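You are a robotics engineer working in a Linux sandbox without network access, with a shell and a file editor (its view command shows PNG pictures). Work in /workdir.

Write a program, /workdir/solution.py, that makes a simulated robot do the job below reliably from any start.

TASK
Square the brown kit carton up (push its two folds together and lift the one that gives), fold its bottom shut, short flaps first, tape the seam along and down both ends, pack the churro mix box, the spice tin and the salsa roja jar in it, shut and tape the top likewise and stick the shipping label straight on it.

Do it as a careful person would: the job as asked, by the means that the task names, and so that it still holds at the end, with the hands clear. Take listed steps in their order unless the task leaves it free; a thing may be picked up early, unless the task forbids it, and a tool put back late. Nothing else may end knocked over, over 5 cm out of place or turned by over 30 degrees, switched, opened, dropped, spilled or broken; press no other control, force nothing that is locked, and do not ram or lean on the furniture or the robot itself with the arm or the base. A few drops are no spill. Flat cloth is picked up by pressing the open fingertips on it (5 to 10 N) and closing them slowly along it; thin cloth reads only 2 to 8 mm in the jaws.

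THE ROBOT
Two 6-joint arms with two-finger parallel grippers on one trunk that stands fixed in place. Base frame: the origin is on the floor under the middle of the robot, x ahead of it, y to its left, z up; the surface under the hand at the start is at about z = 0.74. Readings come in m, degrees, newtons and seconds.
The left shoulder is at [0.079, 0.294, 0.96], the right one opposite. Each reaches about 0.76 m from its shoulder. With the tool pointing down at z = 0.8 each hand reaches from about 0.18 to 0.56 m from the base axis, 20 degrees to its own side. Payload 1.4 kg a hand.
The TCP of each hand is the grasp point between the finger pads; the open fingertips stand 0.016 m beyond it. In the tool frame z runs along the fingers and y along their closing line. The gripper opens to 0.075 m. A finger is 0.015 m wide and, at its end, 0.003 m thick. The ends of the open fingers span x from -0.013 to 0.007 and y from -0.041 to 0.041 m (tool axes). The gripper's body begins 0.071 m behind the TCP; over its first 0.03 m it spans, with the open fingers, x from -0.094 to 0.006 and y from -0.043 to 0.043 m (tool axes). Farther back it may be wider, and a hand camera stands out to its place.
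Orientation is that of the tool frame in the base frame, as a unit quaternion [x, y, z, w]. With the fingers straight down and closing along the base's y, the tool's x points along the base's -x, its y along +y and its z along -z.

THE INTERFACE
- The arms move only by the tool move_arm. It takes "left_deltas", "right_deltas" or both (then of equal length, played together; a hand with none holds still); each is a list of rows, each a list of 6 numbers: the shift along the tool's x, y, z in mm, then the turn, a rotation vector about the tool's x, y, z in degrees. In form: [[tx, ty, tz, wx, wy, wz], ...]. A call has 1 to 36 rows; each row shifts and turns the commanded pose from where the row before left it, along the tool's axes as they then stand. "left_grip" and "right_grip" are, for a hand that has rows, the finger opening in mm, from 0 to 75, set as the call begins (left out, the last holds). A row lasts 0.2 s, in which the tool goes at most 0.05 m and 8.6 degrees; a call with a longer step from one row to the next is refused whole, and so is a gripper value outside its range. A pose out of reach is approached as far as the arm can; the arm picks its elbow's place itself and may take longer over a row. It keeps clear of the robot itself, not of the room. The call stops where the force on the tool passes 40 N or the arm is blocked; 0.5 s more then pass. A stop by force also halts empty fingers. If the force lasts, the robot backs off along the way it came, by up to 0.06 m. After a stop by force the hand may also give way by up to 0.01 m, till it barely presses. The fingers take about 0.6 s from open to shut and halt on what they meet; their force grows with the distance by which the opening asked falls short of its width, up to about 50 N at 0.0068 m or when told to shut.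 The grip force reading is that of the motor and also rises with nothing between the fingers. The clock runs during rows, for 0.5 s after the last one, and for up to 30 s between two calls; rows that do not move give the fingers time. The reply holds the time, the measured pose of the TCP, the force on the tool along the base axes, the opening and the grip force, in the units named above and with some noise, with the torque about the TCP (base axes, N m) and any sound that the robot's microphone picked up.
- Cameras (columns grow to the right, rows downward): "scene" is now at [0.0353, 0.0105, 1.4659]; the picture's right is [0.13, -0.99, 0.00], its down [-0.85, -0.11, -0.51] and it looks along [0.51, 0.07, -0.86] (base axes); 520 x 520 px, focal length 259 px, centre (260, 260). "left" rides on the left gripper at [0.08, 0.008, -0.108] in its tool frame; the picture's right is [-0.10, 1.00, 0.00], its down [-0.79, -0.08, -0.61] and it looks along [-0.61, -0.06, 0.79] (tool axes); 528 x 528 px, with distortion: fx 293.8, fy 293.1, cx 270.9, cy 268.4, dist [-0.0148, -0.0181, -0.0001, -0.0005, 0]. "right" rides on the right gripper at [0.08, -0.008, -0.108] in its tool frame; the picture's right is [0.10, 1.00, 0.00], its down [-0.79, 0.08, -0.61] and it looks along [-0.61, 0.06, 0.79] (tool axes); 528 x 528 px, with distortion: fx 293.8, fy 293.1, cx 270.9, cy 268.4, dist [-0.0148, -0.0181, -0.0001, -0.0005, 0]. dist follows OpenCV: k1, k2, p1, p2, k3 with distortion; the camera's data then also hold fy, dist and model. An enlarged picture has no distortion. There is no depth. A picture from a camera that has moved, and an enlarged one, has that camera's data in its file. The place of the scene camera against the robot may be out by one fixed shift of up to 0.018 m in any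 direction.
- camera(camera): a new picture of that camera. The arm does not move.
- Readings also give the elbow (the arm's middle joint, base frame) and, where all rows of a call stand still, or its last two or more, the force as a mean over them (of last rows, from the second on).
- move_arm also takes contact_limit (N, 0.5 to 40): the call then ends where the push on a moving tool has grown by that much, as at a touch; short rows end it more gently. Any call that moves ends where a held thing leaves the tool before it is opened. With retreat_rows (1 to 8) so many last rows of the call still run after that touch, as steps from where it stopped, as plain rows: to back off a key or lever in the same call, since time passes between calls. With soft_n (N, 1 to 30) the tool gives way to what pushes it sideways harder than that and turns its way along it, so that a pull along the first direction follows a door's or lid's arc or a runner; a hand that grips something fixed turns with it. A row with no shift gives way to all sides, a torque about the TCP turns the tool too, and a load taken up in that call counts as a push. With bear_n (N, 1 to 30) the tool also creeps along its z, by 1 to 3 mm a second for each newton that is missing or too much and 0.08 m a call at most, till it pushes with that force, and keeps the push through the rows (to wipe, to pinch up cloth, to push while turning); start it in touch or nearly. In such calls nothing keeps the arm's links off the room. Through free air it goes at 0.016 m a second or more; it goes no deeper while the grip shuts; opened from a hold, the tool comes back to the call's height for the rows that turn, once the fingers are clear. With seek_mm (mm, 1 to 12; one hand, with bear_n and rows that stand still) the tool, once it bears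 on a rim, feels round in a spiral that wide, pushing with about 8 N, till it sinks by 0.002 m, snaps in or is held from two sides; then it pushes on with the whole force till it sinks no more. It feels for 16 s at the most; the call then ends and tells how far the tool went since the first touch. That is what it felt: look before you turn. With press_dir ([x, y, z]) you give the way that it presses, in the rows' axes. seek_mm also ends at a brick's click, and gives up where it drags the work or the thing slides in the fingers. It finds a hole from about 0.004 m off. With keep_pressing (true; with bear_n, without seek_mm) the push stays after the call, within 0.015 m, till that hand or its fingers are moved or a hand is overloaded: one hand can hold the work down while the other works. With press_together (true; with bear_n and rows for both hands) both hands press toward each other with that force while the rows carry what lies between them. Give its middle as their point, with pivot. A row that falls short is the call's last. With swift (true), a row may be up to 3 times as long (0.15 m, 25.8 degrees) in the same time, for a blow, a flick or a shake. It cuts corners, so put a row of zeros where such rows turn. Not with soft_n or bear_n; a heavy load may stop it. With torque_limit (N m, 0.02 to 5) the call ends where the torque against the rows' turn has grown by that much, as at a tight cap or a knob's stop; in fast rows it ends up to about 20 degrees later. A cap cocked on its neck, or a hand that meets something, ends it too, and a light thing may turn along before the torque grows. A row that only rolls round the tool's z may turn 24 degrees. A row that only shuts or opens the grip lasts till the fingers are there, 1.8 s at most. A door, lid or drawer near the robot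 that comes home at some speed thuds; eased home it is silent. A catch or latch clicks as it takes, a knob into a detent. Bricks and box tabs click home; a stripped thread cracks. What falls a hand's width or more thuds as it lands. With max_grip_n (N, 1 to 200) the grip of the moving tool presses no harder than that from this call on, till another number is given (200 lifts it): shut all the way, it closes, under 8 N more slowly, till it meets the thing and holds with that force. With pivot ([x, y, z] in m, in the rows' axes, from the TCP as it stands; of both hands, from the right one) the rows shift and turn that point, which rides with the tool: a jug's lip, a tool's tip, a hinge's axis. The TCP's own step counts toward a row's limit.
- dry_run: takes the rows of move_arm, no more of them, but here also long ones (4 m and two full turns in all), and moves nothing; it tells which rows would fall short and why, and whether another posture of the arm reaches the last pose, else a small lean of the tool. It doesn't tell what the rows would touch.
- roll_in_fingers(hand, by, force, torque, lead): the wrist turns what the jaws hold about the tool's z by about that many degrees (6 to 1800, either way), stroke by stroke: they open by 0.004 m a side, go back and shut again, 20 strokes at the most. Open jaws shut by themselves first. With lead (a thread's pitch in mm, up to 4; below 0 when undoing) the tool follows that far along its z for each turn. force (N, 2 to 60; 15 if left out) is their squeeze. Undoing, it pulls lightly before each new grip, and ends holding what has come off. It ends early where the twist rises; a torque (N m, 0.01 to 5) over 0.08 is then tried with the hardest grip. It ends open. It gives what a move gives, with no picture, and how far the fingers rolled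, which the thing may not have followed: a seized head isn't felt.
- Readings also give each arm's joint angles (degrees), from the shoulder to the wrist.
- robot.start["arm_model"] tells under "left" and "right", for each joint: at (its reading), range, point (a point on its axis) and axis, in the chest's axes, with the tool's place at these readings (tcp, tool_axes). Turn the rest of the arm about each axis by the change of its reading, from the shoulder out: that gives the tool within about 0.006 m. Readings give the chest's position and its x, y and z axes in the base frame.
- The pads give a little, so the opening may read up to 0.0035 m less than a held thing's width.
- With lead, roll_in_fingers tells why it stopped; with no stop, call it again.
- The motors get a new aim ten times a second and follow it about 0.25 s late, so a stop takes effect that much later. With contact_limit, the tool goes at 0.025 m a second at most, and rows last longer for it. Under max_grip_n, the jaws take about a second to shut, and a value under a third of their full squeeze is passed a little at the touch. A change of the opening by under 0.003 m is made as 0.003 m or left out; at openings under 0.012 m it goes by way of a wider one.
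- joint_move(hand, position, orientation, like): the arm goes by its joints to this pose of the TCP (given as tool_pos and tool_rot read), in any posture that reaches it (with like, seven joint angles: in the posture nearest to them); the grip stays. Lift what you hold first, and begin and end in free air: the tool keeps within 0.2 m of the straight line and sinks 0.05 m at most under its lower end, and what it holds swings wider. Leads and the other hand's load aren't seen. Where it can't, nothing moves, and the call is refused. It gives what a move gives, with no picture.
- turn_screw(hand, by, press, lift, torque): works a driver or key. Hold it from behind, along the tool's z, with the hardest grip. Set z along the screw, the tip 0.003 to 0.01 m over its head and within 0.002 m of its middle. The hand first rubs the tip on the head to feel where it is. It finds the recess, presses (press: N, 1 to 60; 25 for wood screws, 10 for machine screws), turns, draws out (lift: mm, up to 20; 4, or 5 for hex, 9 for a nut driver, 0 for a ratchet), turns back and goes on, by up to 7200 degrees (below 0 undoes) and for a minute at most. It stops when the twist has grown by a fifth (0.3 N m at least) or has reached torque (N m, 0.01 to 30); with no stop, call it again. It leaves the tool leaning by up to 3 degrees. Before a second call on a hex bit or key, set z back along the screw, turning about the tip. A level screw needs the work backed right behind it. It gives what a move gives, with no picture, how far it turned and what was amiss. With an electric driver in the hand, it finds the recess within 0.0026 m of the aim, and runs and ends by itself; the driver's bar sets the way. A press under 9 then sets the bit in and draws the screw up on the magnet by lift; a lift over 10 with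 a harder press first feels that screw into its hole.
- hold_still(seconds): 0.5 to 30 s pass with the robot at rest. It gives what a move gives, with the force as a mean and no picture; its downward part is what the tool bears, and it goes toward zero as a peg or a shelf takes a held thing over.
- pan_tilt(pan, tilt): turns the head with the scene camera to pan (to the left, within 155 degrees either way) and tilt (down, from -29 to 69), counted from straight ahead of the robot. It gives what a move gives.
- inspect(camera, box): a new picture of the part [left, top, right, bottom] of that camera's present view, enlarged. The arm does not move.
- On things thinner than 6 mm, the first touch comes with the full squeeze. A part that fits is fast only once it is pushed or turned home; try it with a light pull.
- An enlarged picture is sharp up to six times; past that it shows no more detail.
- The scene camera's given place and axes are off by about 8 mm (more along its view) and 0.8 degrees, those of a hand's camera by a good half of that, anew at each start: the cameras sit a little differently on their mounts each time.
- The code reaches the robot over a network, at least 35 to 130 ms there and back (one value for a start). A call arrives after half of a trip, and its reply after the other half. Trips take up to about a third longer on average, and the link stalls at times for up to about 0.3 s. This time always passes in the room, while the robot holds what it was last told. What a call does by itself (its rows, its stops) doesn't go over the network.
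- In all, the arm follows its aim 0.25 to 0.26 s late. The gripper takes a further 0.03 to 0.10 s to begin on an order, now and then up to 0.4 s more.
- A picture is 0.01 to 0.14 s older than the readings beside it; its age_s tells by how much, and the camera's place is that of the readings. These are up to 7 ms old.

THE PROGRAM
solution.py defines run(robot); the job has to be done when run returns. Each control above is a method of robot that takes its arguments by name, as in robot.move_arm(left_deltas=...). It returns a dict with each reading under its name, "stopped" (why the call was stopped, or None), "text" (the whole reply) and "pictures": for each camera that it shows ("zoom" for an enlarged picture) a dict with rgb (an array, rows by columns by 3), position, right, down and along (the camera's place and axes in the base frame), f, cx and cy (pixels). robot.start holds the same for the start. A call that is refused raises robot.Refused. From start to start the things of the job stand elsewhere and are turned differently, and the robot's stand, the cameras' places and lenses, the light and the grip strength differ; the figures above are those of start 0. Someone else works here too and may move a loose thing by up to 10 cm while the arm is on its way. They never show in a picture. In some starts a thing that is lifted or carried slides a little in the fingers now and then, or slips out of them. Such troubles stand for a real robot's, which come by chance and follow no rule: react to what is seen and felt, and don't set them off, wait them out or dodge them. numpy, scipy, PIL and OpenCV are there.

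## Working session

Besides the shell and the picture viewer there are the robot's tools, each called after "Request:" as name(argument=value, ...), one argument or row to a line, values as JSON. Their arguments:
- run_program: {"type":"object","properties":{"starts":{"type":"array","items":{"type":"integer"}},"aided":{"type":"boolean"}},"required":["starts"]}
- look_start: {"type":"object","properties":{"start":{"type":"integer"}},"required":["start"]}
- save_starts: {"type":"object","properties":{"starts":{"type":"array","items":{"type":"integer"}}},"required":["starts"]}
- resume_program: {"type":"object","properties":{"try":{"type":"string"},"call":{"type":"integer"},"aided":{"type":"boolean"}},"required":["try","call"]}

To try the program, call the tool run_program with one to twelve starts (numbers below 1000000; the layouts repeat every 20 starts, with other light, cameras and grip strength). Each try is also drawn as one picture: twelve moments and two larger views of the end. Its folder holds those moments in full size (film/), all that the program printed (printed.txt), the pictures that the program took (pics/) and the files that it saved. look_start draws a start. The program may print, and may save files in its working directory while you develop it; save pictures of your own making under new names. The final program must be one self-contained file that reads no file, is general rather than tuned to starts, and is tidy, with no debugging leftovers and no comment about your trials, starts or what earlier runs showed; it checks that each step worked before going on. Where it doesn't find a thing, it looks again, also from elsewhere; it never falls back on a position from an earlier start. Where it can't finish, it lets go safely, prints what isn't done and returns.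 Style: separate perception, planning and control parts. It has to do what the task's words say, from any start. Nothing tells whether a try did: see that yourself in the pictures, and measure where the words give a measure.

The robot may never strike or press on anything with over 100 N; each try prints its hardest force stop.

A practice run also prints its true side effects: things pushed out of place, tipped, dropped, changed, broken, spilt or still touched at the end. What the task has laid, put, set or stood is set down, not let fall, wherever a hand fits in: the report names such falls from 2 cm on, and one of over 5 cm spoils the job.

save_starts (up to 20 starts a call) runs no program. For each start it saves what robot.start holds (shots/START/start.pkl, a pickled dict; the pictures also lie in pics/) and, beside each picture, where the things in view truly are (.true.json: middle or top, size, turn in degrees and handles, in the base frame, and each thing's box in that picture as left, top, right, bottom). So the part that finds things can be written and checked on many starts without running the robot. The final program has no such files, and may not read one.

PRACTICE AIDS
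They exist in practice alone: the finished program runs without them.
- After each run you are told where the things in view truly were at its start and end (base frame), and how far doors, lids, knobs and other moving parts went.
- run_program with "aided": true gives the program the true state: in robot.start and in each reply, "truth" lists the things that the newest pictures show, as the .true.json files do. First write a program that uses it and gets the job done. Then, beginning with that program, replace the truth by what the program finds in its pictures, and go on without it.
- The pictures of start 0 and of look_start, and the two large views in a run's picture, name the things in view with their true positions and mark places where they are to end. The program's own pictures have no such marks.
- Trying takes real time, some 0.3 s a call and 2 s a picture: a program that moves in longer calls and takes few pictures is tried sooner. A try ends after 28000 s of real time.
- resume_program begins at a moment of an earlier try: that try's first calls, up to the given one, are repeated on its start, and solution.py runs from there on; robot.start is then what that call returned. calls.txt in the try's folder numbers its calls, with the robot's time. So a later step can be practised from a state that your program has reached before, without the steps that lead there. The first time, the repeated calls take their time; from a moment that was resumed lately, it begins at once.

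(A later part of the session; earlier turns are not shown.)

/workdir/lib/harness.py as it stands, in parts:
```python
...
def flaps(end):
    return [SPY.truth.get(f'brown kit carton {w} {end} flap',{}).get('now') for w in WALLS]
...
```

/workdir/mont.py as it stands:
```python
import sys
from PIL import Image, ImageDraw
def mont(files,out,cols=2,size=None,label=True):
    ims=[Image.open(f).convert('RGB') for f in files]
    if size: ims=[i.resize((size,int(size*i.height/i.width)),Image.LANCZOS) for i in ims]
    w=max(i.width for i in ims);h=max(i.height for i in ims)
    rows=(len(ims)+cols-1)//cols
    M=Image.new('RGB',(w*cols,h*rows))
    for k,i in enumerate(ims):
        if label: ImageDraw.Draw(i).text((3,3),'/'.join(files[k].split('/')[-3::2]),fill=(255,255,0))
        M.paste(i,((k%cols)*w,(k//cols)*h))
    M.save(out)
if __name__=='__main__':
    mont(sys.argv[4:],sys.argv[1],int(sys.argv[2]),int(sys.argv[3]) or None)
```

Request:
run_program(
  starts=[2,22,42,1,21,41],
  aided=true,
)

```text
start 2: the program ran to its end; ended at 88 s after 60 calls; force stops 1, the hardest at 40 N; side effects: none; picture: runs/022_start2/film.png
truly, at the start (base frame, m): brown kit carton middle [0.5, -0.18, 0.742], turned -90.0 degrees; churro mix box middle [0.492, 0.045, 0.759], turned -94.0 degrees; brown kit carton inside top [0.455, -0.18, 0.818], turned -90.0 degrees; spice tin middle [0.384, 0.017, 0.756], turned -20.0 degrees; salsa roja jar middle [0.474, 0.177, 0.76], turned 121.0 degrees; shipping label middle [0.615, 0.075, 0.815], turned -90.0 degrees; brown kit carton left bottom flap middle [0.415, -0.145, 0.748], turned to 0.0 degrees (shut 90.0, open 0.0); brown kit carton front bottom flap middle [0.411, -0.18, 0.742], turned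 to 0.0 degrees (shut 90.0, open 0.0); brown kit carton left wall middle [0.5, -0.145, 0.748], turned to 2.0 degrees (shut 90.0, open 0.0); brown kit carton back bottom flap middle [0.411, -0.33, 0.751], turned to 0.0 degrees (shut 90.0, open 0.0); brown kit carton back wall middle [0.5, -0.33, 0.751], turned to 178.0 degrees (shut 90.0, open 0.0); brown kit carton left top flap middle [0.585, -0.145, 0.748], turned to 0.0 degrees (shut 90.0, open 0.0); brown kit carton front top flap middle [0.589, -0.18, 0.742], turned to 0.0 degrees (shut 90.0, open 0.0); folded teal t-shirt middle [0.526, 0.638, 0.791], turned -90.0 degrees; folded teal t-shirt middle [0.528, 0.645, 0.771], turned -89.0 degrees; folded teal t-shirt middle [0.516, 0.639, 0.75], turned -91.0 degrees
truly, at the end (base frame, m): brown kit carton middle [0.405, -0.155, 0.742], turned -100.0 degrees; churro mix box middle [0.586, 0.268, 0.759], turned -90.0 degrees; brown kit carton inside top [0.361, -0.147, 0.818], turned -100.0 degrees; spice tin middle [0.38, 0.287, 0.756], turned 0.0 degrees; salsa roja jar middle [0.474, 0.177, 0.76], turned 121.0 degrees; shipping label middle [0.615, 0.075, 0.815], turned -90.0 degrees; brown kit carton left wall middle [0.411, -0.12, 0.748], turned to 2.0 degrees (shut 90.0, open 0.0); brown kit carton right wall middle [0.373, -0.337, 0.744], turned to 2.0 degrees (shut 90.0, open 0.0); brown kit carton left bottom flap middle [0.327, -0.105, 0.748], turned to 0.0 degrees (shut 90.0, open 0.0); brown kit carton left top flap middle [0.494, -0.135, 0.748], turned to 0.0 degrees (shut 90.0, open 0.0); brown kit carton right bottom flap middle [0.289, -0.322, 0.744], turned to -0.0 degrees (shut 90.0, open 0.0); brown kit carton back wall middle [0.379, -0.302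, 0.751], turned to 178.0 degrees (shut 90.0, open 0.0); brown kit carton right top flap middle [0.456, -0.351, 0.744], turned to -0.0 degrees (shut 90.0, open 0.0); brown kit carton front bottom flap middle [0.317, -0.139, 0.742], turned to 0.0 degrees (shut 90.0, open 0.0); brown kit carton front top flap middle [0.492, -0.17, 0.742], turned to -0.0 degrees (shut 90.0, open 0.0); brown kit carton back bottom flap middle [0.291, -0.287, 0.751], turned to 0.1 degrees (shut 90.0, open 0.0)
truly, parts that move: brown kit carton left bottom flap turns from 90 (shut) to 0 (open) degrees: 0 at the start, 0 to 0 on the way, 0 at the end; brown kit carton front bottom flap turns from 90 (shut) to 0 (open) degrees: 0 at the start, 0 to 0 on the way, 0 at the end; brown kit carton left wall turns from 90 (shut) to 0 (open) degrees: 2 at the start, 2 to 2 on the way, 2 at the end; brown kit carton back bottom flap turns from 90 (shut) to 0 (open) degrees: 0 at the start, 0 to 0.1 on the way, 0.1 at the end; brown kit carton back wall turns from 90 (shut) to 0 (open) degrees: 178 at the start, 178 to 178 on the way, 178 at the end; brown kit carton left top flap turns from 90 (shut) to 0 (open) degrees: 0 at the start, 0 to 0 on the way, 0 at the end; brown kit carton front top flap turns from 90 (shut) to 0 (open) degrees: 0 at the start, 0 to 0 on the way, -0 at the end; brown kit carton back top flap turns from 90 (shut) to 0 (open) degrees: 0 at the start, 0 to 0 on the way, 0 at the end

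start 22: the program ran to its end; ended at 106 s after 69 calls; force stops 0; side effects: tk carton is still touched; tk carton left is still touched; tk carton right is still touched; picture: runs/022_start22/film.png
truly, at the start (base frame, m): brown kit carton middle [0.5, -0.18, 0.742], turned -90.0 degrees; churro mix box middle [0.492, 0.045, 0.759], turned -94.0 degrees; brown kit carton inside top [0.455, -0.18, 0.818], turned -90.0 degrees; spice tin middle [0.384, 0.017, 0.756], turned -20.0 degrees; salsa roja jar middle [0.474, 0.177, 0.76], turned 121.0 degrees; shipping label middle [0.615, 0.075, 0.815], turned -90.0 degrees; brown kit carton left bottom flap middle [0.415, -0.145, 0.748], turned to 0.0 degrees (shut 90.0, open 0.0); brown kit carton front bottom flap middle [0.411, -0.18, 0.742], turned to 0.0 degrees (shut 90.0, open 0.0); brown kit carton back bottom flap middle [0.411, -0.33, 0.751], turned to 0.0 degrees (shut 90.0, open 0.0); brown kit carton left wall middle [0.5, -0.145, 0.748], turned to 2.0 degrees (shut 90.0, open 0.0); brown kit carton back wall middle [0.5, -0.33, 0.751], turned to 178.0 degrees (shut 90.0, open 0.0); folded teal t-shirt middle [0.526, 0.638, 0.791], turned -90.0 degrees; folded teal t-shirt middle [0.528, 0.645, 0.771], turned -89.0 degrees; folded teal t-shirt middle [0.516, 0.639, 0.75], turned -91.0 degrees; brown kit carton left top flap middle [0.585, -0.145, 0.748], turned to 0.0 degrees (shut 90.0, open 0.0); brown kit carton front top flap middle [0.589, -0.18, 0.742], turned to 0.0 degrees (shut 90.0, open 0.0)
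truly, at the end (base frame, m): brown kit carton middle [0.423, -0.161, 0.742], turned -116.0 degrees; churro mix box middle [0.578, 0.26, 0.759], turned -90.0 degrees; brown kit carton inside top [0.382, -0.142, 0.819], turned -116.0 degrees; salsa roja jar middle [0.42, 0.138, 0.76], turned 115.0 degrees; shipping label middle [0.615, 0.075, 0.815], turned -90.0 degrees; brown kit carton left wall middle [0.438, -0.129, 0.748], turned to 2.0 degrees (shut 90.0, open 0.0); brown kit carton right wall middle [0.343, -0.328, 0.744], turned to 2.0 degrees (shut 90.0, open 0.0); brown kit carton right bottom flap middle [0.266, -0.291, 0.744], turned to -0.3 degrees (shut 90.0, open 0.0); brown kit carton left bottom flap middle [0.361, -0.092, 0.748], turned to 0.0 degrees (shut 90.0, open 0.0); brown kit carton back wall middle [0.358, -0.296, 0.751], turned to 178.0 degrees (shut 90.0, open 0.0); brown kit carton left top flap middle [0.514, -0.166, 0.748], turned to 0.0 degrees (shut 90.0, open 0.0); brown kit carton right top flap middle [0.419, -0.364, 0.744], turned to -0.0 degrees (shut 90.0, open 0.0); brown kit carton back bottom flap middle [0.278, -0.258, 0.75], turned to 0.7 degrees (shut 90.0, open 0.0); brown kit carton front bottom flap middle [0.343, -0.122, 0.742], turned to 0.1 degrees (shut 90.0, open 0.0); brown kit carton front top flap middle [0.503, -0.199, 0.742], turned to 0.0 degrees (shut 90.0, open 0.0); brown kit carton back top flap middle [0.438, -0.334, 0.751], turned to 0.0 degrees (shut 90.0, open 0.0)
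truly, parts that move: brown kit carton left bottom flap turns from 90 (shut) to 0 (open) degrees: 0 at the start, 0 to 0 on the way, 0 at the end; brown kit carton front bottom flap turns from 90 (shut) to 0 (open) degrees: 0 at the start, 0 to 0.1 on the way, 0.1 at the end; brown kit carton back bottom flap turns from 90 (shut) to 0 (open) degrees: 0 at the start, 0 to 0.7 on the way, 0.7 at the end; brown kit carton left wall turns from 90 (shut) to 0 (open) degrees: 2 at the start, 2 to 2 on the way, 2 at the end; brown kit carton back wall turns from 90 (shut) to 0 (open) degrees: 178 at the start, 178 to 178 on the way, 178 at the end; brown kit carton left top flap turns from 90 (shut) to 0 (open) degrees: 0 at the start, 0 to 0 on the way, 0 at the end; brown kit carton front top flap turns from 90 (shut) to 0 (open) degrees: 0 at the start, 0 to 0 on the way, 0 at the end; brown kit carton back top flap turns from 90 (shut) to 0 (open) degrees: 0 at the start, 0 to 0 on the way, 0 at the end

start 42: the program ran to its end; ended at 212 s after 133 calls; force stops 0; side effects: tk gun is still touched; picture: runs/022_start42/film.png
truly, at the start (base frame, m): brown kit carton middle [0.5, -0.18, 0.742], turned -90.0 degrees; churro mix box middle [0.492, 0.045, 0.759], turned -94.0 degrees; brown kit carton inside top [0.455, -0.18, 0.818], turned -90.0 degrees; spice tin middle [0.384, 0.017, 0.756], turned -20.0 degrees; salsa roja jar middle [0.474, 0.177, 0.76], turned 121.0 degrees; shipping label middle [0.615, 0.075, 0.815], turned -90.0 degrees; brown kit carton front bottom flap middle [0.411, -0.18, 0.742], turned to 0.0 degrees (shut 90.0, open 0.0); brown kit carton left bottom flap middle [0.415, -0.145, 0.748], turned to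 0.0 degrees (shut 90.0, open 0.0); brown kit carton back bottom flap middle [0.411, -0.33, 0.751], turned to 0.0 degrees (shut 90.0, open 0.0); brown kit carton left wall middle [0.5, -0.145, 0.748], turned to 2.0 degrees (shut 90.0, open 0.0); brown kit carton back wall middle [0.5, -0.33, 0.751], turned to 178.0 degrees (shut 90.0, open 0.0); brown kit carton front top flap middle [0.589, -0.18, 0.742], turned to 0.0 degrees (shut 90.0, open 0.0); brown kit carton left top flap middle [0.585, -0.145, 0.748], turned to 0.0 degrees (shut 90.0, open 0.0); brown kit carton back top flap middle [0.589, -0.33, 0.751], turned to 0.0 degrees (shut 90.0, open 0.0); label feeder middle [0.641, 0.075, 0.777], turned -90.0 degrees; red tape gun middle [0.529, -0.591, 0.769], turned 10.0 degrees
truly, at the end (base frame, m): brown kit carton middle [0.476, 0.043, 0.866], turned 177.0 degrees; churro mix box middle [0.588, 0.275, 0.759], turned -89.0 degrees; spice tin middle [0.382, 0.293, 0.756], turned 0.0 degrees; salsa roja jar middle [0.474, 0.177, 0.76], turned 121.0 degrees; shipping label middle [0.615, 0.075, 0.815], turned -90.0 degrees; red tape gun middle [0.386, -0.003, 1.059], turned -175.0 degrees; brown kit carton front bottom flap middle [0.476, 0.042, 0.953], turned to 19.9 degrees (shut 90.0, open 0.0); brown kit carton back bottom flap middle [0.476, -0.07, 0.956], turned to 51.3 degrees (shut 90.0, open 0.0); brown kit carton right bottom flap middle [0.401, -0.021, 0.921], turned to 91.9 degrees (shut 90.0, open 0.0); brown kit carton right wall middle [0.363, -0.027, 0.876], turned to 92.4 degrees (shut 90.0, open 0.0); brown kit carton left bottom flap middle [0.549, -0.033, 0.92], turned to 94.0 degrees (shut 90.0, open 0.0); brown kit carton right top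 flap middle [0.362, -0.038, 0.792], turned to -0.0 degrees (shut 90.0, open 0.0); brown kit carton front top flap middle [0.475, 0.032, 0.778], turned to -0.8 degrees (shut 90.0, open 0.0); brown kit carton left top flap middle [0.585, -0.051, 0.792], turned to 1.2 degrees (shut 90.0, open 0.0); label feeder middle [0.641, 0.075, 0.777], turned -90.0 degrees
truly, parts that move: brown kit carton front bottom flap turns from 90 (shut) to 0 (open) degrees: 0 at the start, -3.4 to 56.8 on the way, 19.9 at the end; brown kit carton left bottom flap turns from 90 (shut) to 0 (open) degrees: 0 at the start, 0 to 157.2 on the way, 94 at the end; brown kit carton back bottom flap turns from 90 (shut) to 0 (open) degrees: 0 at the start, -3.8 to 90.4 on the way, 51.3 at the end; brown kit carton left wall turns from 90 (shut) to 0 (open) degrees: 2 at the start, 2 to 134.2 on the way, 92.4 at the end; brown kit carton back wall turns from 90 (shut) to 0 (open) degrees: 178 at the start, 45.8 to 178 on the way, 87.6 at the end; brown kit carton front top flap turns from 90 (shut) to 0 (open) degrees: 0 at the start, -9.5 to 2.8 on the way, -0.8 at the end; brown kit carton left top flap turns from 90 (shut) to 0 (open) degrees: 0 at the start, 0 to 3.6 on the way, 1.2 at the end; brown kit carton back top flap turns from 90 (shut) to 0 (open) degrees: 0 at the start, -0.9 to 15.3 on the way, 3.8 at the end

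start 1: the program ran to its end; ended at 230 s after 139 calls; force stops 0; side effects: tk gun is still touched; picture: runs/022_start1/film.png
truly, at the start (base frame, m): brown kit carton middle [0.501, -0.141, 0.742], turned -88.0 degrees; churro mix box middle [0.502, 0.069, 0.759], turned 76.0 degrees; brown kit carton inside top [0.456, -0.143, 0.818], turned -88.0 degrees; spice tin middle [0.408, 0.051, 0.756], turned -102.0 degrees; salsa roja jar middle [0.453, 0.182, 0.76], turned 157.0 degrees; shipping label middle [0.615, 0.09, 0.815], turned -77.0 degrees; brown kit carton left bottom flap middle [0.415, -0.11, 0.748], turned to 0.0 degrees (shut 90.0, open 0.0); brown kit carton front bottom flap middle [0.412, -0.145, 0.742], turned to 0.0 degrees (shut 90.0, open 0.0); brown kit carton back bottom flap middle [0.418, -0.295, 0.751], turned to 0.0 degrees (shut 90.0, open 0.0); brown kit carton left wall middle [0.5, -0.106, 0.748], turned to 2.0 degrees (shut 90.0, open 0.0); brown kit carton back wall middle [0.507, -0.291, 0.751], turned to 178.0 degrees (shut 90.0, open 0.0); brown kit carton left top flap middle [0.584, -0.103, 0.748], turned to 0.0 degrees (shut 90.0, open 0.0); brown kit carton front top flap middle [0.59, -0.138, 0.742], turned to 0.0 degrees (shut 90.0, open 0.0); brown kit carton back top flap middle [0.596, -0.287, 0.751], turned to 0.0 degrees (shut 90.0, open 0.0); folded teal t-shirt middle [0.526, 0.688, 0.791], turned -90.0 degrees; folded teal t-shirt middle [0.528, 0.695, 0.771], turned -89.0 degrees
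truly, at the end (base frame, m): brown kit carton middle [0.381, 0.125, 0.842], turned -52.0 degrees; churro mix box middle [0.507, 0.352, 0.759], turned 91.0 degrees; spice tin middle [0.406, 0.353, 0.756], turned -90.0 degrees; shipping label middle [0.615, 0.09, 0.815], turned -77.0 degrees; red tape gun middle [0.464, -0.021, 1.003], turned -99.0 degrees; brown kit carton front bottom flap middle [0.446, 0.181, 0.866], turned to -0.1 degrees (shut 90.0, open 0.0); brown kit carton right bottom flap middle [0.562, 0.043, 0.856], turned to 0.9 degrees (shut 90.0, open 0.0); brown kit carton right wall middle [0.5, -0.01, 0.833], turned to 28.1 degrees (shut 90.0, open 0.0); brown kit carton right top flap middle [0.438, -0.063, 0.81], turned to -0.8 degrees (shut 90.0, open 0.0); brown kit carton back bottom flap middle [0.55, 0.083, 0.814], turned to 0.2 degrees (shut 90.0, open 0.0); brown kit carton front top flap middle [0.317, 0.07, 0.817], turned to 1.1 degrees (shut 90.0, open 0.0); brown kit carton back top flap middle [0.419, -0.028, 0.766], turned to 1.5 degrees (shut 90.0, open 0.0); label feeder middle [0.641, 0.096, 0.777], turned -77.0 degrees; carton leaflet middle [0.76, -0.233, 0.873], turned -97.0 degrees
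truly, parts that move: brown kit carton left bottom flap turns from 90 (shut) to 0 (open) degrees: 0 at the start, -3.7 to 5.2 on the way, -1.2 at the end; brown kit carton front bottom flap turns from 90 (shut) to 0 (open) degrees: 0 at the start, -2 to 4.4 on the way, -0.1 at the end; brown kit carton back bottom flap turns from 90 (shut) to 0 (open) degrees: 0 at the start, -2.2 to 1.5 on the way, 0.2 at the end; brown kit carton left wall turns from 90 (shut) to 0 (open) degrees: 2 at the start, 2 to 135 on the way, 28.1 at the end; brown kit carton back wall turns from 90 (shut) to 0 (open) degrees: 178 at the start, 45 to 178 on the way, 151.9 at the end; brown kit carton left top flap turns from 90 (shut) to 0 (open) degrees: 0 at the start, 0 to 3.3 on the way, 0.7 at the end; brown kit carton front top flap turns from 90 (shut) to 0 (open) degrees: 0 at the start, -3.3 to 1.3 on the way, 1.1 at the end; brown kit carton back top flap turns from 90 (shut) to 0 (open) degrees: 0 at the start, -0.7 to 6.1 on the way, 1.5 at the end

start 21: the program ran to its end; ended at 232 s after 146 calls; force stops 0; side effects: tk carton left is still touched; tk gun is still touched; picture: runs/022_start21/film.png
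truly, at the start (base frame, m): brown kit carton middle [0.501, -0.141, 0.742], turned -88.0 degrees; churro mix box middle [0.502, 0.069, 0.759], turned 76.0 degrees; brown kit carton inside top [0.456, -0.143, 0.818], turned -88.0 degrees; spice tin middle [0.408, 0.051, 0.756], turned -102.0 degrees; salsa roja jar middle [0.453, 0.182, 0.76], turned 157.0 degrees; shipping label middle [0.615, 0.09, 0.815], turned -77.0 degrees; brown kit carton left bottom flap middle [0.415, -0.11, 0.748], turned to 0.0 degrees (shut 90.0, open 0.0); brown kit carton front bottom flap middle [0.412, -0.145, 0.742], turned to 0.0 degrees (shut 90.0, open 0.0); brown kit carton back bottom flap middle [0.418, -0.295, 0.751], turned to 0.0 degrees (shut 90.0, open 0.0); brown kit carton left wall middle [0.5, -0.106, 0.748], turned to 2.0 degrees (shut 90.0, open 0.0); brown kit carton back wall middle [0.507, -0.291, 0.751], turned to 178.0 degrees (shut 90.0, open 0.0); brown kit carton left top flap middle [0.584, -0.103, 0.748], turned to 0.0 degrees (shut 90.0, open 0.0); brown kit carton front top flap middle [0.59, -0.138, 0.742], turned to 0.0 degrees (shut 90.0, open 0.0); brown kit carton back top flap middle [0.596, -0.287, 0.751], turned to 0.0 degrees (shut 90.0, open 0.0); folded teal t-shirt middle [0.526, 0.688, 0.791], turned -90.0 degrees; folded teal t-shirt middle [0.528, 0.695, 0.771], turned -89.0 degrees
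truly, at the end (base frame, m): brown kit carton middle [0.274, -0.211, 0.86], turned 6.0 degrees; churro mix box middle [0.511, 0.317, 0.759], turned 91.0 degrees; brown kit carton inside top [0.258, -0.134, 0.902], turned 6.0 degrees; spice tin middle [0.414, 0.339, 0.756], turned -89.0 degrees; salsa roja jar middle [0.453, 0.182, 0.76], turned 157.0 degrees; shipping label middle [0.615, 0.09, 0.815], turned -77.0 degrees; red tape gun middle [0.552, -0.557, 0.774], turned 31.0 degrees; brown kit carton back bottom flap middle [0.287, -0.061, 0.953], turned to 1.4 degrees (shut 90.0, open 0.0); brown kit carton back wall middle [0.304, -0.06, 0.866], turned to 107.7 degrees (shut 90.0, open 0.0); brown kit carton right bottom flap middle [0.38, -0.125, 0.968], turned to 2.2 degrees (shut 90.0, open 0.0); brown kit carton right wall middle [0.398, -0.125, 0.885], turned to 72.3 degrees (shut 90.0, open 0.0); brown kit carton back top flap middle [0.322, -0.06, 0.779], turned to -0.3 degrees (shut 90.0, open 0.0); brown kit carton right top flap middle [0.416, -0.125, 0.802], turned to -1.2 degrees (shut 90.0, open 0.0); label feeder middle [0.641, 0.096, 0.777], turned -77.0 degrees; brown kit carton left bottom flap middle [0.17, -0.147, 0.925], turned to 10.5 degrees (shut 90.0, open 0.0); brown kit carton front bottom flap middle [0.257, -0.211, 0.947], turned to -1.3 degrees (shut 90.0, open 0.0)
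truly, parts that move: brown kit carton left bottom flap turns from 90 (shut) to 0 (open) degrees: 0 at the start, 0 to 33.4 on the way, 10.5 at the end; brown kit carton front bottom flap turns from 90 (shut) to 0 (open) degrees: 0 at the start, -11.7 to 0.1 on the way, -1.3 at the end; brown kit carton back bottom flap turns from 90 (shut) to 0 (open) degrees: 0 at the start, -2 to 1.8 on the way, 1.4 at the end; brown kit carton left wall turns from 90 (shut) to 0 (open) degrees: 2 at the start, 2 to 135 on the way, 69.4 at the end; brown kit carton back wall turns from 90 (shut) to 0 (open) degrees: 178 at the start, 45 to 178 on the way, 107.7 at the end; brown kit carton left top flap turns from 90 (shut) to 0 (open) degrees: 0 at the start, 0 to 3.8 on the way, 1.1 at the end; brown kit carton front top flap turns from 90 (shut) to 0 (open) degrees: 0 at the start, -1.8 to 1.4 on the way, 0.5 at the end; brown kit carton back top flap turns from 90 (shut) to 0 (open) degrees: 0 at the start, -1.1 to 14.1 on the way, -0.3 at the end

start 41: the program ran to its end; ended at 69 s after 46 calls; force stops 0; side effects: none; picture: runs/022_start41/film.png
truly, at the start (base frame, m): brown kit carton middle [0.501, -0.141, 0.742], turned -88.0 degrees; churro mix box middle [0.502, 0.069, 0.759], turned 76.0 degrees; brown kit carton inside top [0.456, -0.143, 0.818], turned -88.0 degrees; spice tin middle [0.408, 0.051, 0.756], turned -102.0 degrees; salsa roja jar middle [0.453, 0.182, 0.76], turned 157.0 degrees; shipping label middle [0.615, 0.09, 0.815], turned -77.0 degrees; brown kit carton front bottom flap middle [0.412, -0.145, 0.742], turned to 0.0 degrees (shut 90.0, open 0.0); brown kit carton left bottom flap middle [0.415, -0.11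, 0.748], turned to 0.0 degrees (shut 90.0, open 0.0); brown kit carton back bottom flap middle [0.418, -0.295, 0.751], turned to 0.0 degrees (shut 90.0, open 0.0); brown kit carton left wall middle [0.5, -0.106, 0.748], turned to 2.0 degrees (shut 90.0, open 0.0); brown kit carton back wall middle [0.507, -0.291, 0.751], turned to 178.0 degrees (shut 90.0, open 0.0); folded teal t-shirt middle [0.526, 0.688, 0.791], turned -90.0 degrees; brown kit carton left top flap middle [0.584, -0.103, 0.748], turned to 0.0 degrees (shut 90.0, open 0.0); brown kit carton front top flap middle [0.59, -0.138, 0.742], turned to 0.0 degrees (shut 90.0, open 0.0); folded teal t-shirt middle [0.528, 0.695, 0.771], turned -89.0 degrees; folded teal t-shirt middle [0.516, 0.689, 0.75], turned -91.0 degrees
truly, at the end (base frame, m): brown kit carton middle [0.501, -0.141, 0.742], turned -88.0 degrees; churro mix box middle [0.524, 0.317, 0.759], turned 91.0 degrees; brown kit carton inside top [0.456, -0.143, 0.818], turned -88.0 degrees; salsa roja jar middle [0.453, 0.182, 0.76], turned 157.0 degrees; shipping label middle [0.615, 0.09, 0.815], turned -77.0 degrees; red tape gun middle [0.57, -0.574, 0.769], turned 18.0 degrees; brown kit carton right wall middle [0.508, -0.326, 0.744], turned to 2.0 degrees (shut 90.0, open 0.0); brown kit carton right top flap middle [0.593, -0.323, 0.744], turned to -0.0 degrees (shut 90.0, open 0.0); brown kit carton back wall middle [0.507, -0.291, 0.751], turned to 178.0 degrees (shut 90.0, open 0.0); brown kit carton back top flap middle [0.596, -0.287, 0.751], turned to 0.0 degrees (shut 90.0, open 0.0); brown kit carton back bottom flap middle [0.418, -0.295, 0.751], turned to 0.0 degrees (shut 90.0, open 0.0); folded teal t-shirt middle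 [0.526, 0.688, 0.791], turned -90.0 degrees; carton leaflet middle [0.76, -0.233, 0.873], turned -97.0 degrees; folded teal t-shirt middle [0.528, 0.695, 0.771], turned -89.0 degrees; folded teal t-shirt middle [0.516, 0.689, 0.75], turned -91.0 degrees
truly, parts that move: brown kit carton front bottom flap turns from 90 (shut) to 0 (open) degrees: 0 at the start, 0 to 0 on the way, 0 at the end; brown kit carton left bottom flap turns from 90 (shut) to 0 (open) degrees: 0 at the start, 0 to 0 on the way, 0 at the end; brown kit carton back bottom flap turns from 90 (shut) to 0 (open) degrees: 0 at the start, 0 to 0 on the way, 0 at the end; brown kit carton left wall turns from 90 (shut) to 0 (open) degrees: 2 at the start, 2 to 2 on the way, 2 at the end; brown kit carton back wall turns from 90 (shut) to 0 (open) degrees: 178 at the start, 178 to 178 on the way, 178 at the end; brown kit carton left top flap turns from 90 (shut) to 0 (open) degrees: 0 at the start, 0 to 0 on the way, 0 at the end; brown kit carton front top flap turns from 90 (shut) to 0 (open) degrees: 0 at the start, 0 to 0 on the way, 0 at the end; brown kit carton back top flap turns from 90 (shut) to 0 (open) degrees: 0 at the start, 0 to 0 on the way, 0 at the end
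```

```bash
cd /workdir
for s in 2 22 41; do echo == $s; ./lg 022 $s . 150 | tail -4; done; ./tr 022 start42 'turn|square' 150;  ./lg 022 42 . 150 | tail -n +4 | head -18; ./tr 022 start42 'flaps_test' 150
```

```text
== 2
 File "/workdir/lib/core.py" line 1389 in send
 raise Stoppedself.reply["stopped"]
core.Stopped: stopped in row 6 right hand: the force on the tool passed its limit at 40 N the readings are from after the stop; the commanded pose is 
[60 88s] end
== 22
 File "/workdir/lib/core.py" line 1717 in square
 raise Failure"the carton did not open"
core.Failure: the carton did not open
[69 106s] end
== 41
 File "/workdir/lib/core.py" line 1389 in send
 raise Stoppedself.reply["stopped"]
core.Stopped: stopped in row 4 right hand: the held thing left the tool; the commanded pose is now the measured one
[46 69s] end
56 86s prepare/square/travel L lag[1 -1 -2] F[-1 -3 0] w37 R lag[2 -1 1] F[-1 -0 0] w7 | [406 -152 742] -100 0 c2 [0 -0 0 0]  
57 88s prepare/square/stroke L lag[-6 -3 -2] F[-2 2 4] w0 R lag[6 1 5] F[0 -0 5] w7 | [406 -152 742] -100 0 c2 [0 -0 0 0]  
58 92s prepare/square/stroke L lag[7 -5 -1] F[-11 -6 3] w0 R lag[-8 -2 6] F[16 3 -0] w6 | [402 -152 742] -101 0 c18 [0 -0 0 0]  
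59 93s prepare/square/stroke L lag[5 -5 -1] F[-6 -1 3] w0 R lag[-1 -2 1] F[8 2 3] w7 | [402 -152 742] -101 0 c50 [0 -0 0 0]  
60 97s prepare/square/stroke L lag[1 -4 -2] F[-0 3 -0] w0 R lag[4 -6 0] F[2 2 3] w7 | [398 -157 749] -103 3 c134 [0 -0 0 0]  
62 104s prepare/square/stroke L lag[3 -2 -3] F[1 1 3] w0 R lag[-0 1 3] F[-2 -4 0] w7 | [402 -144 742] -102 0 c88 [0 0 0 -0]  
64 106s prepare/square/stroke L lag[1 -1 -3] F[-1 4 -2] w0 R lag[-0 0 2] F[-1 -2 -0] w7 | [402 -144 742] -102 0 c88 [0 0 0 -0]  
65 110s prepare/turn/travel L lag[0 -1 2] F[-0 -0 4] w60 R lag[2 0 -3] F[0 1 -1] w0 | [402 -144 742] -102 0 c88 [0 0 0 -0]  
66 111s prepare/turn/stroke L lag[2 -2 2] F[-7 -0 -2] w60 R lag[-2 -3 1] F[7 -0 2] w0 | [402 -145 742] -102 0 c89 [0 0 0 -0]  
67 117s prepare/turn/stroke L lag[-1 6 2] F[-6 -4 1] w60 R lag[-2 -5 10] F[7 -1 5] w0 | [339 -116 869] -99 90 c99 [0 0 0 -0]  
68 118s prepare/turn/stroke L lag[1 -2 -5] F[1 0 -2] w60 R lag[2 -1 1] F[1 1 1] w0 | [339 -115 866] -98 90 c96 [0 0 0 -0]  
[69 118s] stands [0.417 -0.117 -91.439] 86.61205336757185 [[0.339 -0.115 0.866] -98.0 90] 96.2
[69 118s] checkpoint turned
[69 118s] short 0.14754338532310807
[76 129s] free 0 [-1.5 79.7 -1.4 81.0] [1.0 0.0 -0.1 1.2] 92.1
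[78 138s] held [-1.4 154.0 -1.4 157.1]
[79 140s] free 6 [-1.4 92.5 -1.4 94.4] [1.2 0.0 -0.1 1.2] 91.6
[81 141s] seen 0.8020833333333334 [0.41 -0.115 -98.382] 88.87369595401775 [99.433 97.626]
[82 141s] checkpoint short
[82 141s] long 'back' 'front' 0.4932643357021127
[87 155s] long held [52.7 92.4 66.7 94.3] [-9.5 0.0 15.3 1.2]
[89 158s] left free [27.5 92.4 90.2 94.3]
[89 158s] hold 0.8709364543563393
[92 165s] left holds [23.6 92.2 51.0 94.1] [-1.0 0.0 7.0 1.2]
[97 173s] take True
[98 173s] seen 0.11690821256038646 [0.41 -0.115 -98.382] [[0.419 -0.074 0.866] -146.0 90] [21.7 92.0 51.0 94.0]
[99 173s] checkpoint gun
[101 180s] near [[[0.367 -0.304 1.131]] 96] ['red tape gun'] [22.0 92.0 51.0 94.0]
[103 183s] wall [[[0.37 -0.268 1.127]] 95] ['red tape gun'] [28.2 92.0 50.9 94.0]
70 122s body/flaps_test/travel L lag[-1 1 -2] F[-2 -5 -3] w22 R lag[0 0 -4] F[1 0 -1] w0 | [339 -115 866] -98 90 c96 [0 0 0 -0]  
71 123s body/flaps_test/stroke L lag[-7 2 -1] F[-6 -4 -0] w1 R lag[8 -3 -7] F[4 -2 -2] w0 | [339 -109 866] -99 90 c96 [0 13 0 16]  
72 124s body/flaps_test/stroke L lag[-5 -0 -1] F[-6 -3 4] w1 R lag[8 -2 -4] F[6 3 6] w0 | [339 -109 866] -99 90 c96 [-3 48 -4 50]  
73 125s body/flaps_test/stroke L lag[-8 -3 -7] F[-1 -0 3] w1 R lag[9 2 -2] F[3 -2 5] w0 | [341 -104 866] -98 90 c92 [-2 88 -1 96]  
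74 127s body/flaps_test/stroke L lag[-18 -1 -5] F[-1 -2 1] w1 R lag[13 -1 -2] F[-2 -0 4] w0 | [341 -104 866] -98 90 c92 [-2 153 -1 156]  
76 129s body/flaps_test/stroke L lag[-1 0 -3] F[4 4 2] w1 R lag[0 1 -2] F[-0 -4 -3] w0 | [341 -103 866] -98 90 c92 [-2 80 -1 81]  
77 132s body/flaps_test/stroke L lag[-19 -0 -6] F[-3 -5 2] w1 R lag[14 -2 -1] F[-3 1 3] w0 | [340 -103 866] -98 90 c92 [-2 154 -1 157]  
79 140s body/flaps_test/stroke L lag[1 2 -1] F[3 4 2] w1 R lag[0 -1 -3] F[-1 -1 -2] w0 | [340 -103 866] -98 90 c92 [-1 92 -1 94]  
80 141s body/flaps_test/stroke L lag[-1 2 2] F[-1 -2 -3] w1 R lag[-1 0 -1] F[-1 -5 -4] w0 | [340 -103 866] -98 90 c92 [-1 92 -1 94]  
83 146s body/flaps_test/travel L lag[-0 2 0] F[2 1 2] w1 R lag[0 0 3] F[0 -2 -1] w0 | [339 -103 866] -98 90 c92 [-1 92 -0 94]  
84 148s body/flaps_test/stroke L lag[2 -15 -8] F[-2 -9 0] w1 R lag[4 21 -7] F[0 1 -2] w0 | [337 -102 866] -99 90 c91 [14 92 13 94]  
85 149s body/flaps_test/stroke L lag[1 -12 -12] F[-2 -7 5] w1 R lag[5 2 -8] F[1 3 4] w0 | [344 -101 866] -99 90 c90 [57 92 71 94]  
86 151s body/flaps_test/stroke L lag[-1 -4 17] F[-3 -7 13] w1 R lag[5 12 15] F[4 4 14] w0 | [369 -100 866] -98 91 c88 [53 92 67 94]  
89 158s body/flaps_test/stroke L lag[-0 1 -5] F[-3 -2 -3] w1 | [364 -100 866] -99 90 c88 [28 92 90 94]  
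90 160s body/flaps_test/travel L lag[0 0 -1] F[-4 -5 -4] w45 | [364 -100 866] -99 90 c88 [28 92 90 94]  
91 164s body/flaps_test/stroke L lag[-8 -14 6] F[-2 -8 18] w45 | [398 -88 866] -118 90 c90 [43 93 89 94]  
92 165s body/flaps_test/stroke R lag[2 1 -7] F[0 -5 -3] w0 | [420 -79 866] -139 90 c91 [24 92 51 94]  
93 169s flaps_test/take/travel R lag[3 -1 4] F[5 6 1] w75 | [419 -74 866] -146 90 c90 [22 92 51 94]  
95 170s flaps_test/take/stroke R lag[1 1 3] F[-0 -1 1] w75 | [419 -74 866] -146 90 c90 [22 92 51 94]  
96 172s flaps_test/take/grip R lag[1 0 2] F[1 -0 0] w22 | [419 -74 866] -146 90 c90 [22 92 51 94]  
97 173s flaps_test/take/stroke R lag[-2 2 -1] F[-0 -1 -5] w22 | [419 -74 866] -146 90 c90 [22 92 51 94]  
```

```bash
cd /workdir && ls runs/022_start42/snap* | head -5 | xargs; R=runs/022_start42; python mont.py /tmp/m.png 3 480 $R/snap_075.png $R/snap_081.png $R/snap_088.png; for s in 1 21; do ./tr 022 start$s 'turn|square' 150 | tail -8; done;  ./tr 022 start2 'slide|square' 150 | tail -5; ./tr 022 start22 'slide|square' 150|tail -5; ./tr 022 start41 . 170 | tail -4
```

```text
runs/022_start42/snap_075.png runs/022_start42/snap_082.png runs/022_start42/snap_088.png runs/022_start42/snap_099.png runs/022_start42/snap_102.png
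65 108s prepare/square/stroke L lag[6 -2 3] F[-8 -1 1] w0 R lag[-7 -2 2] F[5 -1 2] w8 | [415 -143 743] -101 1 c53 [0 -0 0 0]  
66 111s prepare/square/stroke L lag[2 -2 2] F[-0 -1 3] w0 R lag[4 -2 -1] F[4 -1 3] w8 | [409 -151 749] -102 4 c135 [0 -0 0 0]  
68 119s prepare/square/stroke L lag[5 -1 1] F[1 -2 3] w0 R lag[-1 -0 1] F[-1 -3 0] w8 | [413 -138 742] -102 0 c89 [0 -0 0 0]  
70 120s prepare/square/stroke L lag[0 -0 -3] F[-1 1 -1] w0 R lag[-1 1 2] F[-2 -5 0] w8 | [413 -138 742] -102 0 c89 [0 -0 0 0]  
71 124s prepare/turn/travel L lag[1 0 4] F[-1 0 2] w60 R lag[1 -0 -2] F[1 1 -1] w0 | [413 -138 742] -102 0 c89 [0 -0 0 0]  
72 126s prepare/turn/stroke L lag[5 -5 3] F[-5 -1 -0] w60 R lag[-2 -1 2] F[7 2 -2] w0 | [411 -141 742] -101 0 c89 [0 -0 0 0]  
73 131s prepare/turn/stroke L lag[5 -2 5] F[-6 -0 2] w60 R lag[-2 -1 3] F[5 0 1] w0 | [348 -120 867] -87 90 c87 [0 -0 0 0]  
74 133s prepare/turn/stroke L lag[1 -1 -3] F[1 -1 0] w60 R lag[-0 -0 -1] F[-1 -2 1] w0 | [348 -120 866] -87 90 c87 [0 -0 0 0]  
65 100s prepare/square/stroke L lag[6 -5 3] F[-6 3 3] w0 R lag[-4 -2 2] F[3 -2 2] w7 | [405 -143 742] -98 0 c52 [0 -0 0 0]  
66 104s prepare/square/stroke L lag[2 -3 2] F[-1 1 3] w0 R lag[3 -2 1] F[3 -1 2] w8 | [402 -149 749] -100 3 c135 [0 -0 0 0]  
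68 111s prepare/square/stroke L lag[4 -1 2] F[2 2 0] w0 R lag[-1 0 2] F[-3 -5 0] w7 | [405 -135 742] -100 0 c89 [0 -0 0 -0]  
70 112s prepare/square/stroke L lag[1 -1 -1] F[0 4 -2] w0 R lag[-1 0 2] F[-2 -3 -1] w7 | [405 -135 742] -100 0 c89 [0 -0 0 -0]  
71 116s prepare/turn/travel L lag[0 -1 3] F[-2 -1 4] w60 R lag[1 1 -1] F[1 1 -1] w0 | [405 -135 742] -100 0 c89 [0 -0 0 -0]  
72 118s prepare/turn/stroke L lag[5 -4 4] F[-6 1 -1] w60 R lag[-2 -1 3] F[6 -0 -1] w0 | [404 -137 742] -99 0 c89 [0 -0 0 -0]  
73 123s prepare/turn/stroke L lag[4 -3 7] F[-4 -2 -0] w60 R lag[-3 0 4] F[5 0 2] w0 | [349 -119 867] -86 90 c86 [0 -0 0 -0]  
74 124s prepare/turn/stroke L lag[-1 -2 -0] F[2 -2 -0] w60 R lag[-0 1 0] F[-1 1 -0] w0 | [349 -119 866] -86 90 c86 [0 -0 0 -0]  
55 79s prepare/slide_flat/stroke R lag[2 -2 -2] F[-0 1 -2] w75 | [406 -152 742] -101 0 c2 [0 -0 0 0]  
56 82s prepare/slide_flat/travel R lag[-1 0 -1] F[0 3 2] w75 | [406 -152 742] -101 0 c2 [0 -0 0 0]  
58 85s prepare/square/travel L lag[-2 -2 1] F[-1 -1 0] w36 R lag[3 0 3] F[-0 -1 0] w8 | [406 -152 742] -101 0 c2 [0 -0 0 0]  
59 86s prepare/square/stroke L lag[-5 -3 4] F[-3 -2 5] w14 R lag[6 2 3] F[4 4 4] w8 | [406 -152 742] -101 0 c2 [0 -0 0 0]  
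60 88s prepare/square/stroke L lag[0 0 0] F[-1 1 -0] w0 R lag[0 0 0] F[1 -0 0] w8 | [405 -155 742] -100 0 c2 [0 -0 0 0]  stopped in row 6 (right hand)
64 96s prepare/slide_flat/travel R lag[-2 0 -3] F[-1 0 -2] w75 | [424 -158 742] -116 0 c2 [0 -0 1 0]  
66 102s prepare/square/travel L lag[2 -6 0] F[-1 10 -2] w0 R lag[2 3 3] F[0 0 1] w6 | [424 -158 742] -116 0 c2 [0 -0 1 0]  
67 103s prepare/square/stroke L lag[-2 -5 -2] F[-1 8 1] w0 R lag[6 2 -7] F[-0 1 2] w6 | [424 -158 742] -116 0 c2 [0 -0 1 0]  
68 105s prepare/square/stroke L lag[9 -4 -2] F[-2 -5 1] w0 R lag[-0 -1 -46] F[0 0 0] w6 | [423 -161 742] -116 0 c2 [0 -0 1 0]  
69 106s prepare/square/stroke L lag[9 -4 -2] F[-3 -2 2] w0 R lag[50 -1 -114] F[1 -1 0] w6 | [423 -161 742] -116 0 c2 [0 -0 1 0]  
42 64s carry/take/travel R lag[-1 2 2] F[-5 -6 0] w75 | [501 -141 742] -88 0 c2 [0 -0 0 0]  
44 66s carry/take/stroke R lag[0 -0 2] F[-3 -2 0] w75 | [501 -141 742] -88 0 c2 [0 -0 0 0]  
45 67s carry/take/grip R lag[1 -0 2] F[-2 -3 0] w22 | [501 -141 742] -88 0 c2 [0 -0 0 0]  
46 69s carry/take/stroke R lag[0 0 0] F[-1 0 1] w0 | [501 -141 742] -88 0 c2 [0 -0 0 0]  stopped in row 4 (right hand): the held thing left the tool; the commanded pose iTraceback (most recent call last):
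  File "/workdir/mont.py", line 14, in <module>
    mont(sys.argv[4:],sys.argv[1],int(sys.argv[2]),int(sys.argv[3]) or None)
    ~~~~^^^^^^^^^^^^^^^^^^^^^^^^^^^^^^^^^^^^^^^^^^^^^^^^^^^^^^^^^^^^^^^^^^^^
  File "/workdir/mont.py", line 4, in mont
    ims=[Image.open(f).convert('RGB') for f in files]
         ~~~~~~~~~~^^^
    fp = builtins.open(filename, "rb")
FileNotFoundError: [Errno 2] No such file or directory: 'runs/022_start42/snap_081.png'
```

View /tmp/m.png

```text
The path /tmp/m.png does not exist. Please provide a valid path.
```

```bash
cd /workdir && R=runs/022_start42; python mont.py /tmp/m.png 4 420 $R/snap_075.png $R/snap_082.png $R/snap_088.png runs/022_start2/film/11* runs/022_start22/film/11* runs/022_start1/$(cd runs/022_start1; ls snap* | head -1) runs/022_start21/$(cd runs/022_start21; ls snap* | head -1) runs/022_start41/film/11*; for s in 1 21; do ./lg 022 $s 'stands|short' 150; ./tr 022 start$s 'flaps_test' 150 | head -5; done; ./lg 022 2 'stopped' 400 | head -1
```

```text
[75 133s] stands [0.438 -0.126 -97.501] 81.41679855629376 [[0.348 -0.12 0.866] -87.0 90] 86.6
[75 133s] short 0.2934086365655221
[88 157s] checkpoint short
76 136s body/flaps_test/travel L lag[-2 -0 1] F[1 6 2] w25 R lag[1 0 -3] F[1 1 -1] w0 | [348 -120 866] -87 90 c87 [0 -0 0 0]  
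77 138s body/flaps_test/stroke L lag[6 -3 1] F[0 6 2] w0 R lag[-5 -4 -2] F[1 3 0] w0 | [382 -106 866] -71 90 c54 [-1 5 -1 5]  
78 139s body/flaps_test/stroke L lag[8 -12 -22] F[-5 -8 -2] w0 R lag[-8 -9 -8] F[3 -4 -1] w0 | [378 -86 866] -56 90 c25 [-0 3 -2 2]  
79 140s body/flaps_test/stroke L lag[-13 -10 -5] F[-5 -6 6] w0 R lag[12 -3 -6] F[4 -4 4] w0 | [383 -80 866] -53 90 c22 [-1 3 -2 2]  
80 142s body/flaps_test/stroke L lag[-19 1 31] F[1 2 17] w0 R lag[14 9 17] F[2 1 14] w0 | [388 -76 866] -51 90 c20 [0 3 -2 -4]  
[75 124s] stands [0.433 -0.121 -95.842] 84.15671405663683 [[0.349 -0.119 0.866] -86.0 90] 86.0
[75 124s] short 0.4547359307898191
[88 146s] checkpoint short
76 128s body/flaps_test/travel L lag[-3 1 3] F[2 4 1] w24 R lag[1 0 -1] F[0 1 -0] w0 | [349 -119 866] -86 90 c86 [0 -0 0 -0]  
77 129s body/flaps_test/stroke L lag[-7 -0 2] F[-5 -2 -0] w0 R lag[6 2 -3] F[3 -3 0] w0 | [354 -101 866] -86 90 c74 [-1 10 -0 11]  
78 130s body/flaps_test/stroke L lag[-25 6 11] F[-11 -5 7] w0 R lag[23 -4 -14] F[8 -3 3] w0 | [367 -85 866] -86 90 c68 [-10 12 -2 30]  
79 132s body/flaps_test/stroke L lag[-42 20 25] F[-6 -0 12] w0 R lag[36 -5 -3] F[9 -3 13] w0 | [374 -85 866] -86 90 c68 [-12 4 -1 33]  
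80 132s body/flaps_test/stroke L lag[-52 29 30] F[-10 -2 12] w0 R lag[33 5 20] F[9 -3 23] w0 | [379 -85 866] -86 91 c68 [-10 5 -1 29]  
 !stopped move_arm stopped in row 6 right hand: the force on the tool passed its limit at 40 N the readings are from after the stop; the commanded pose is now the measured one
```

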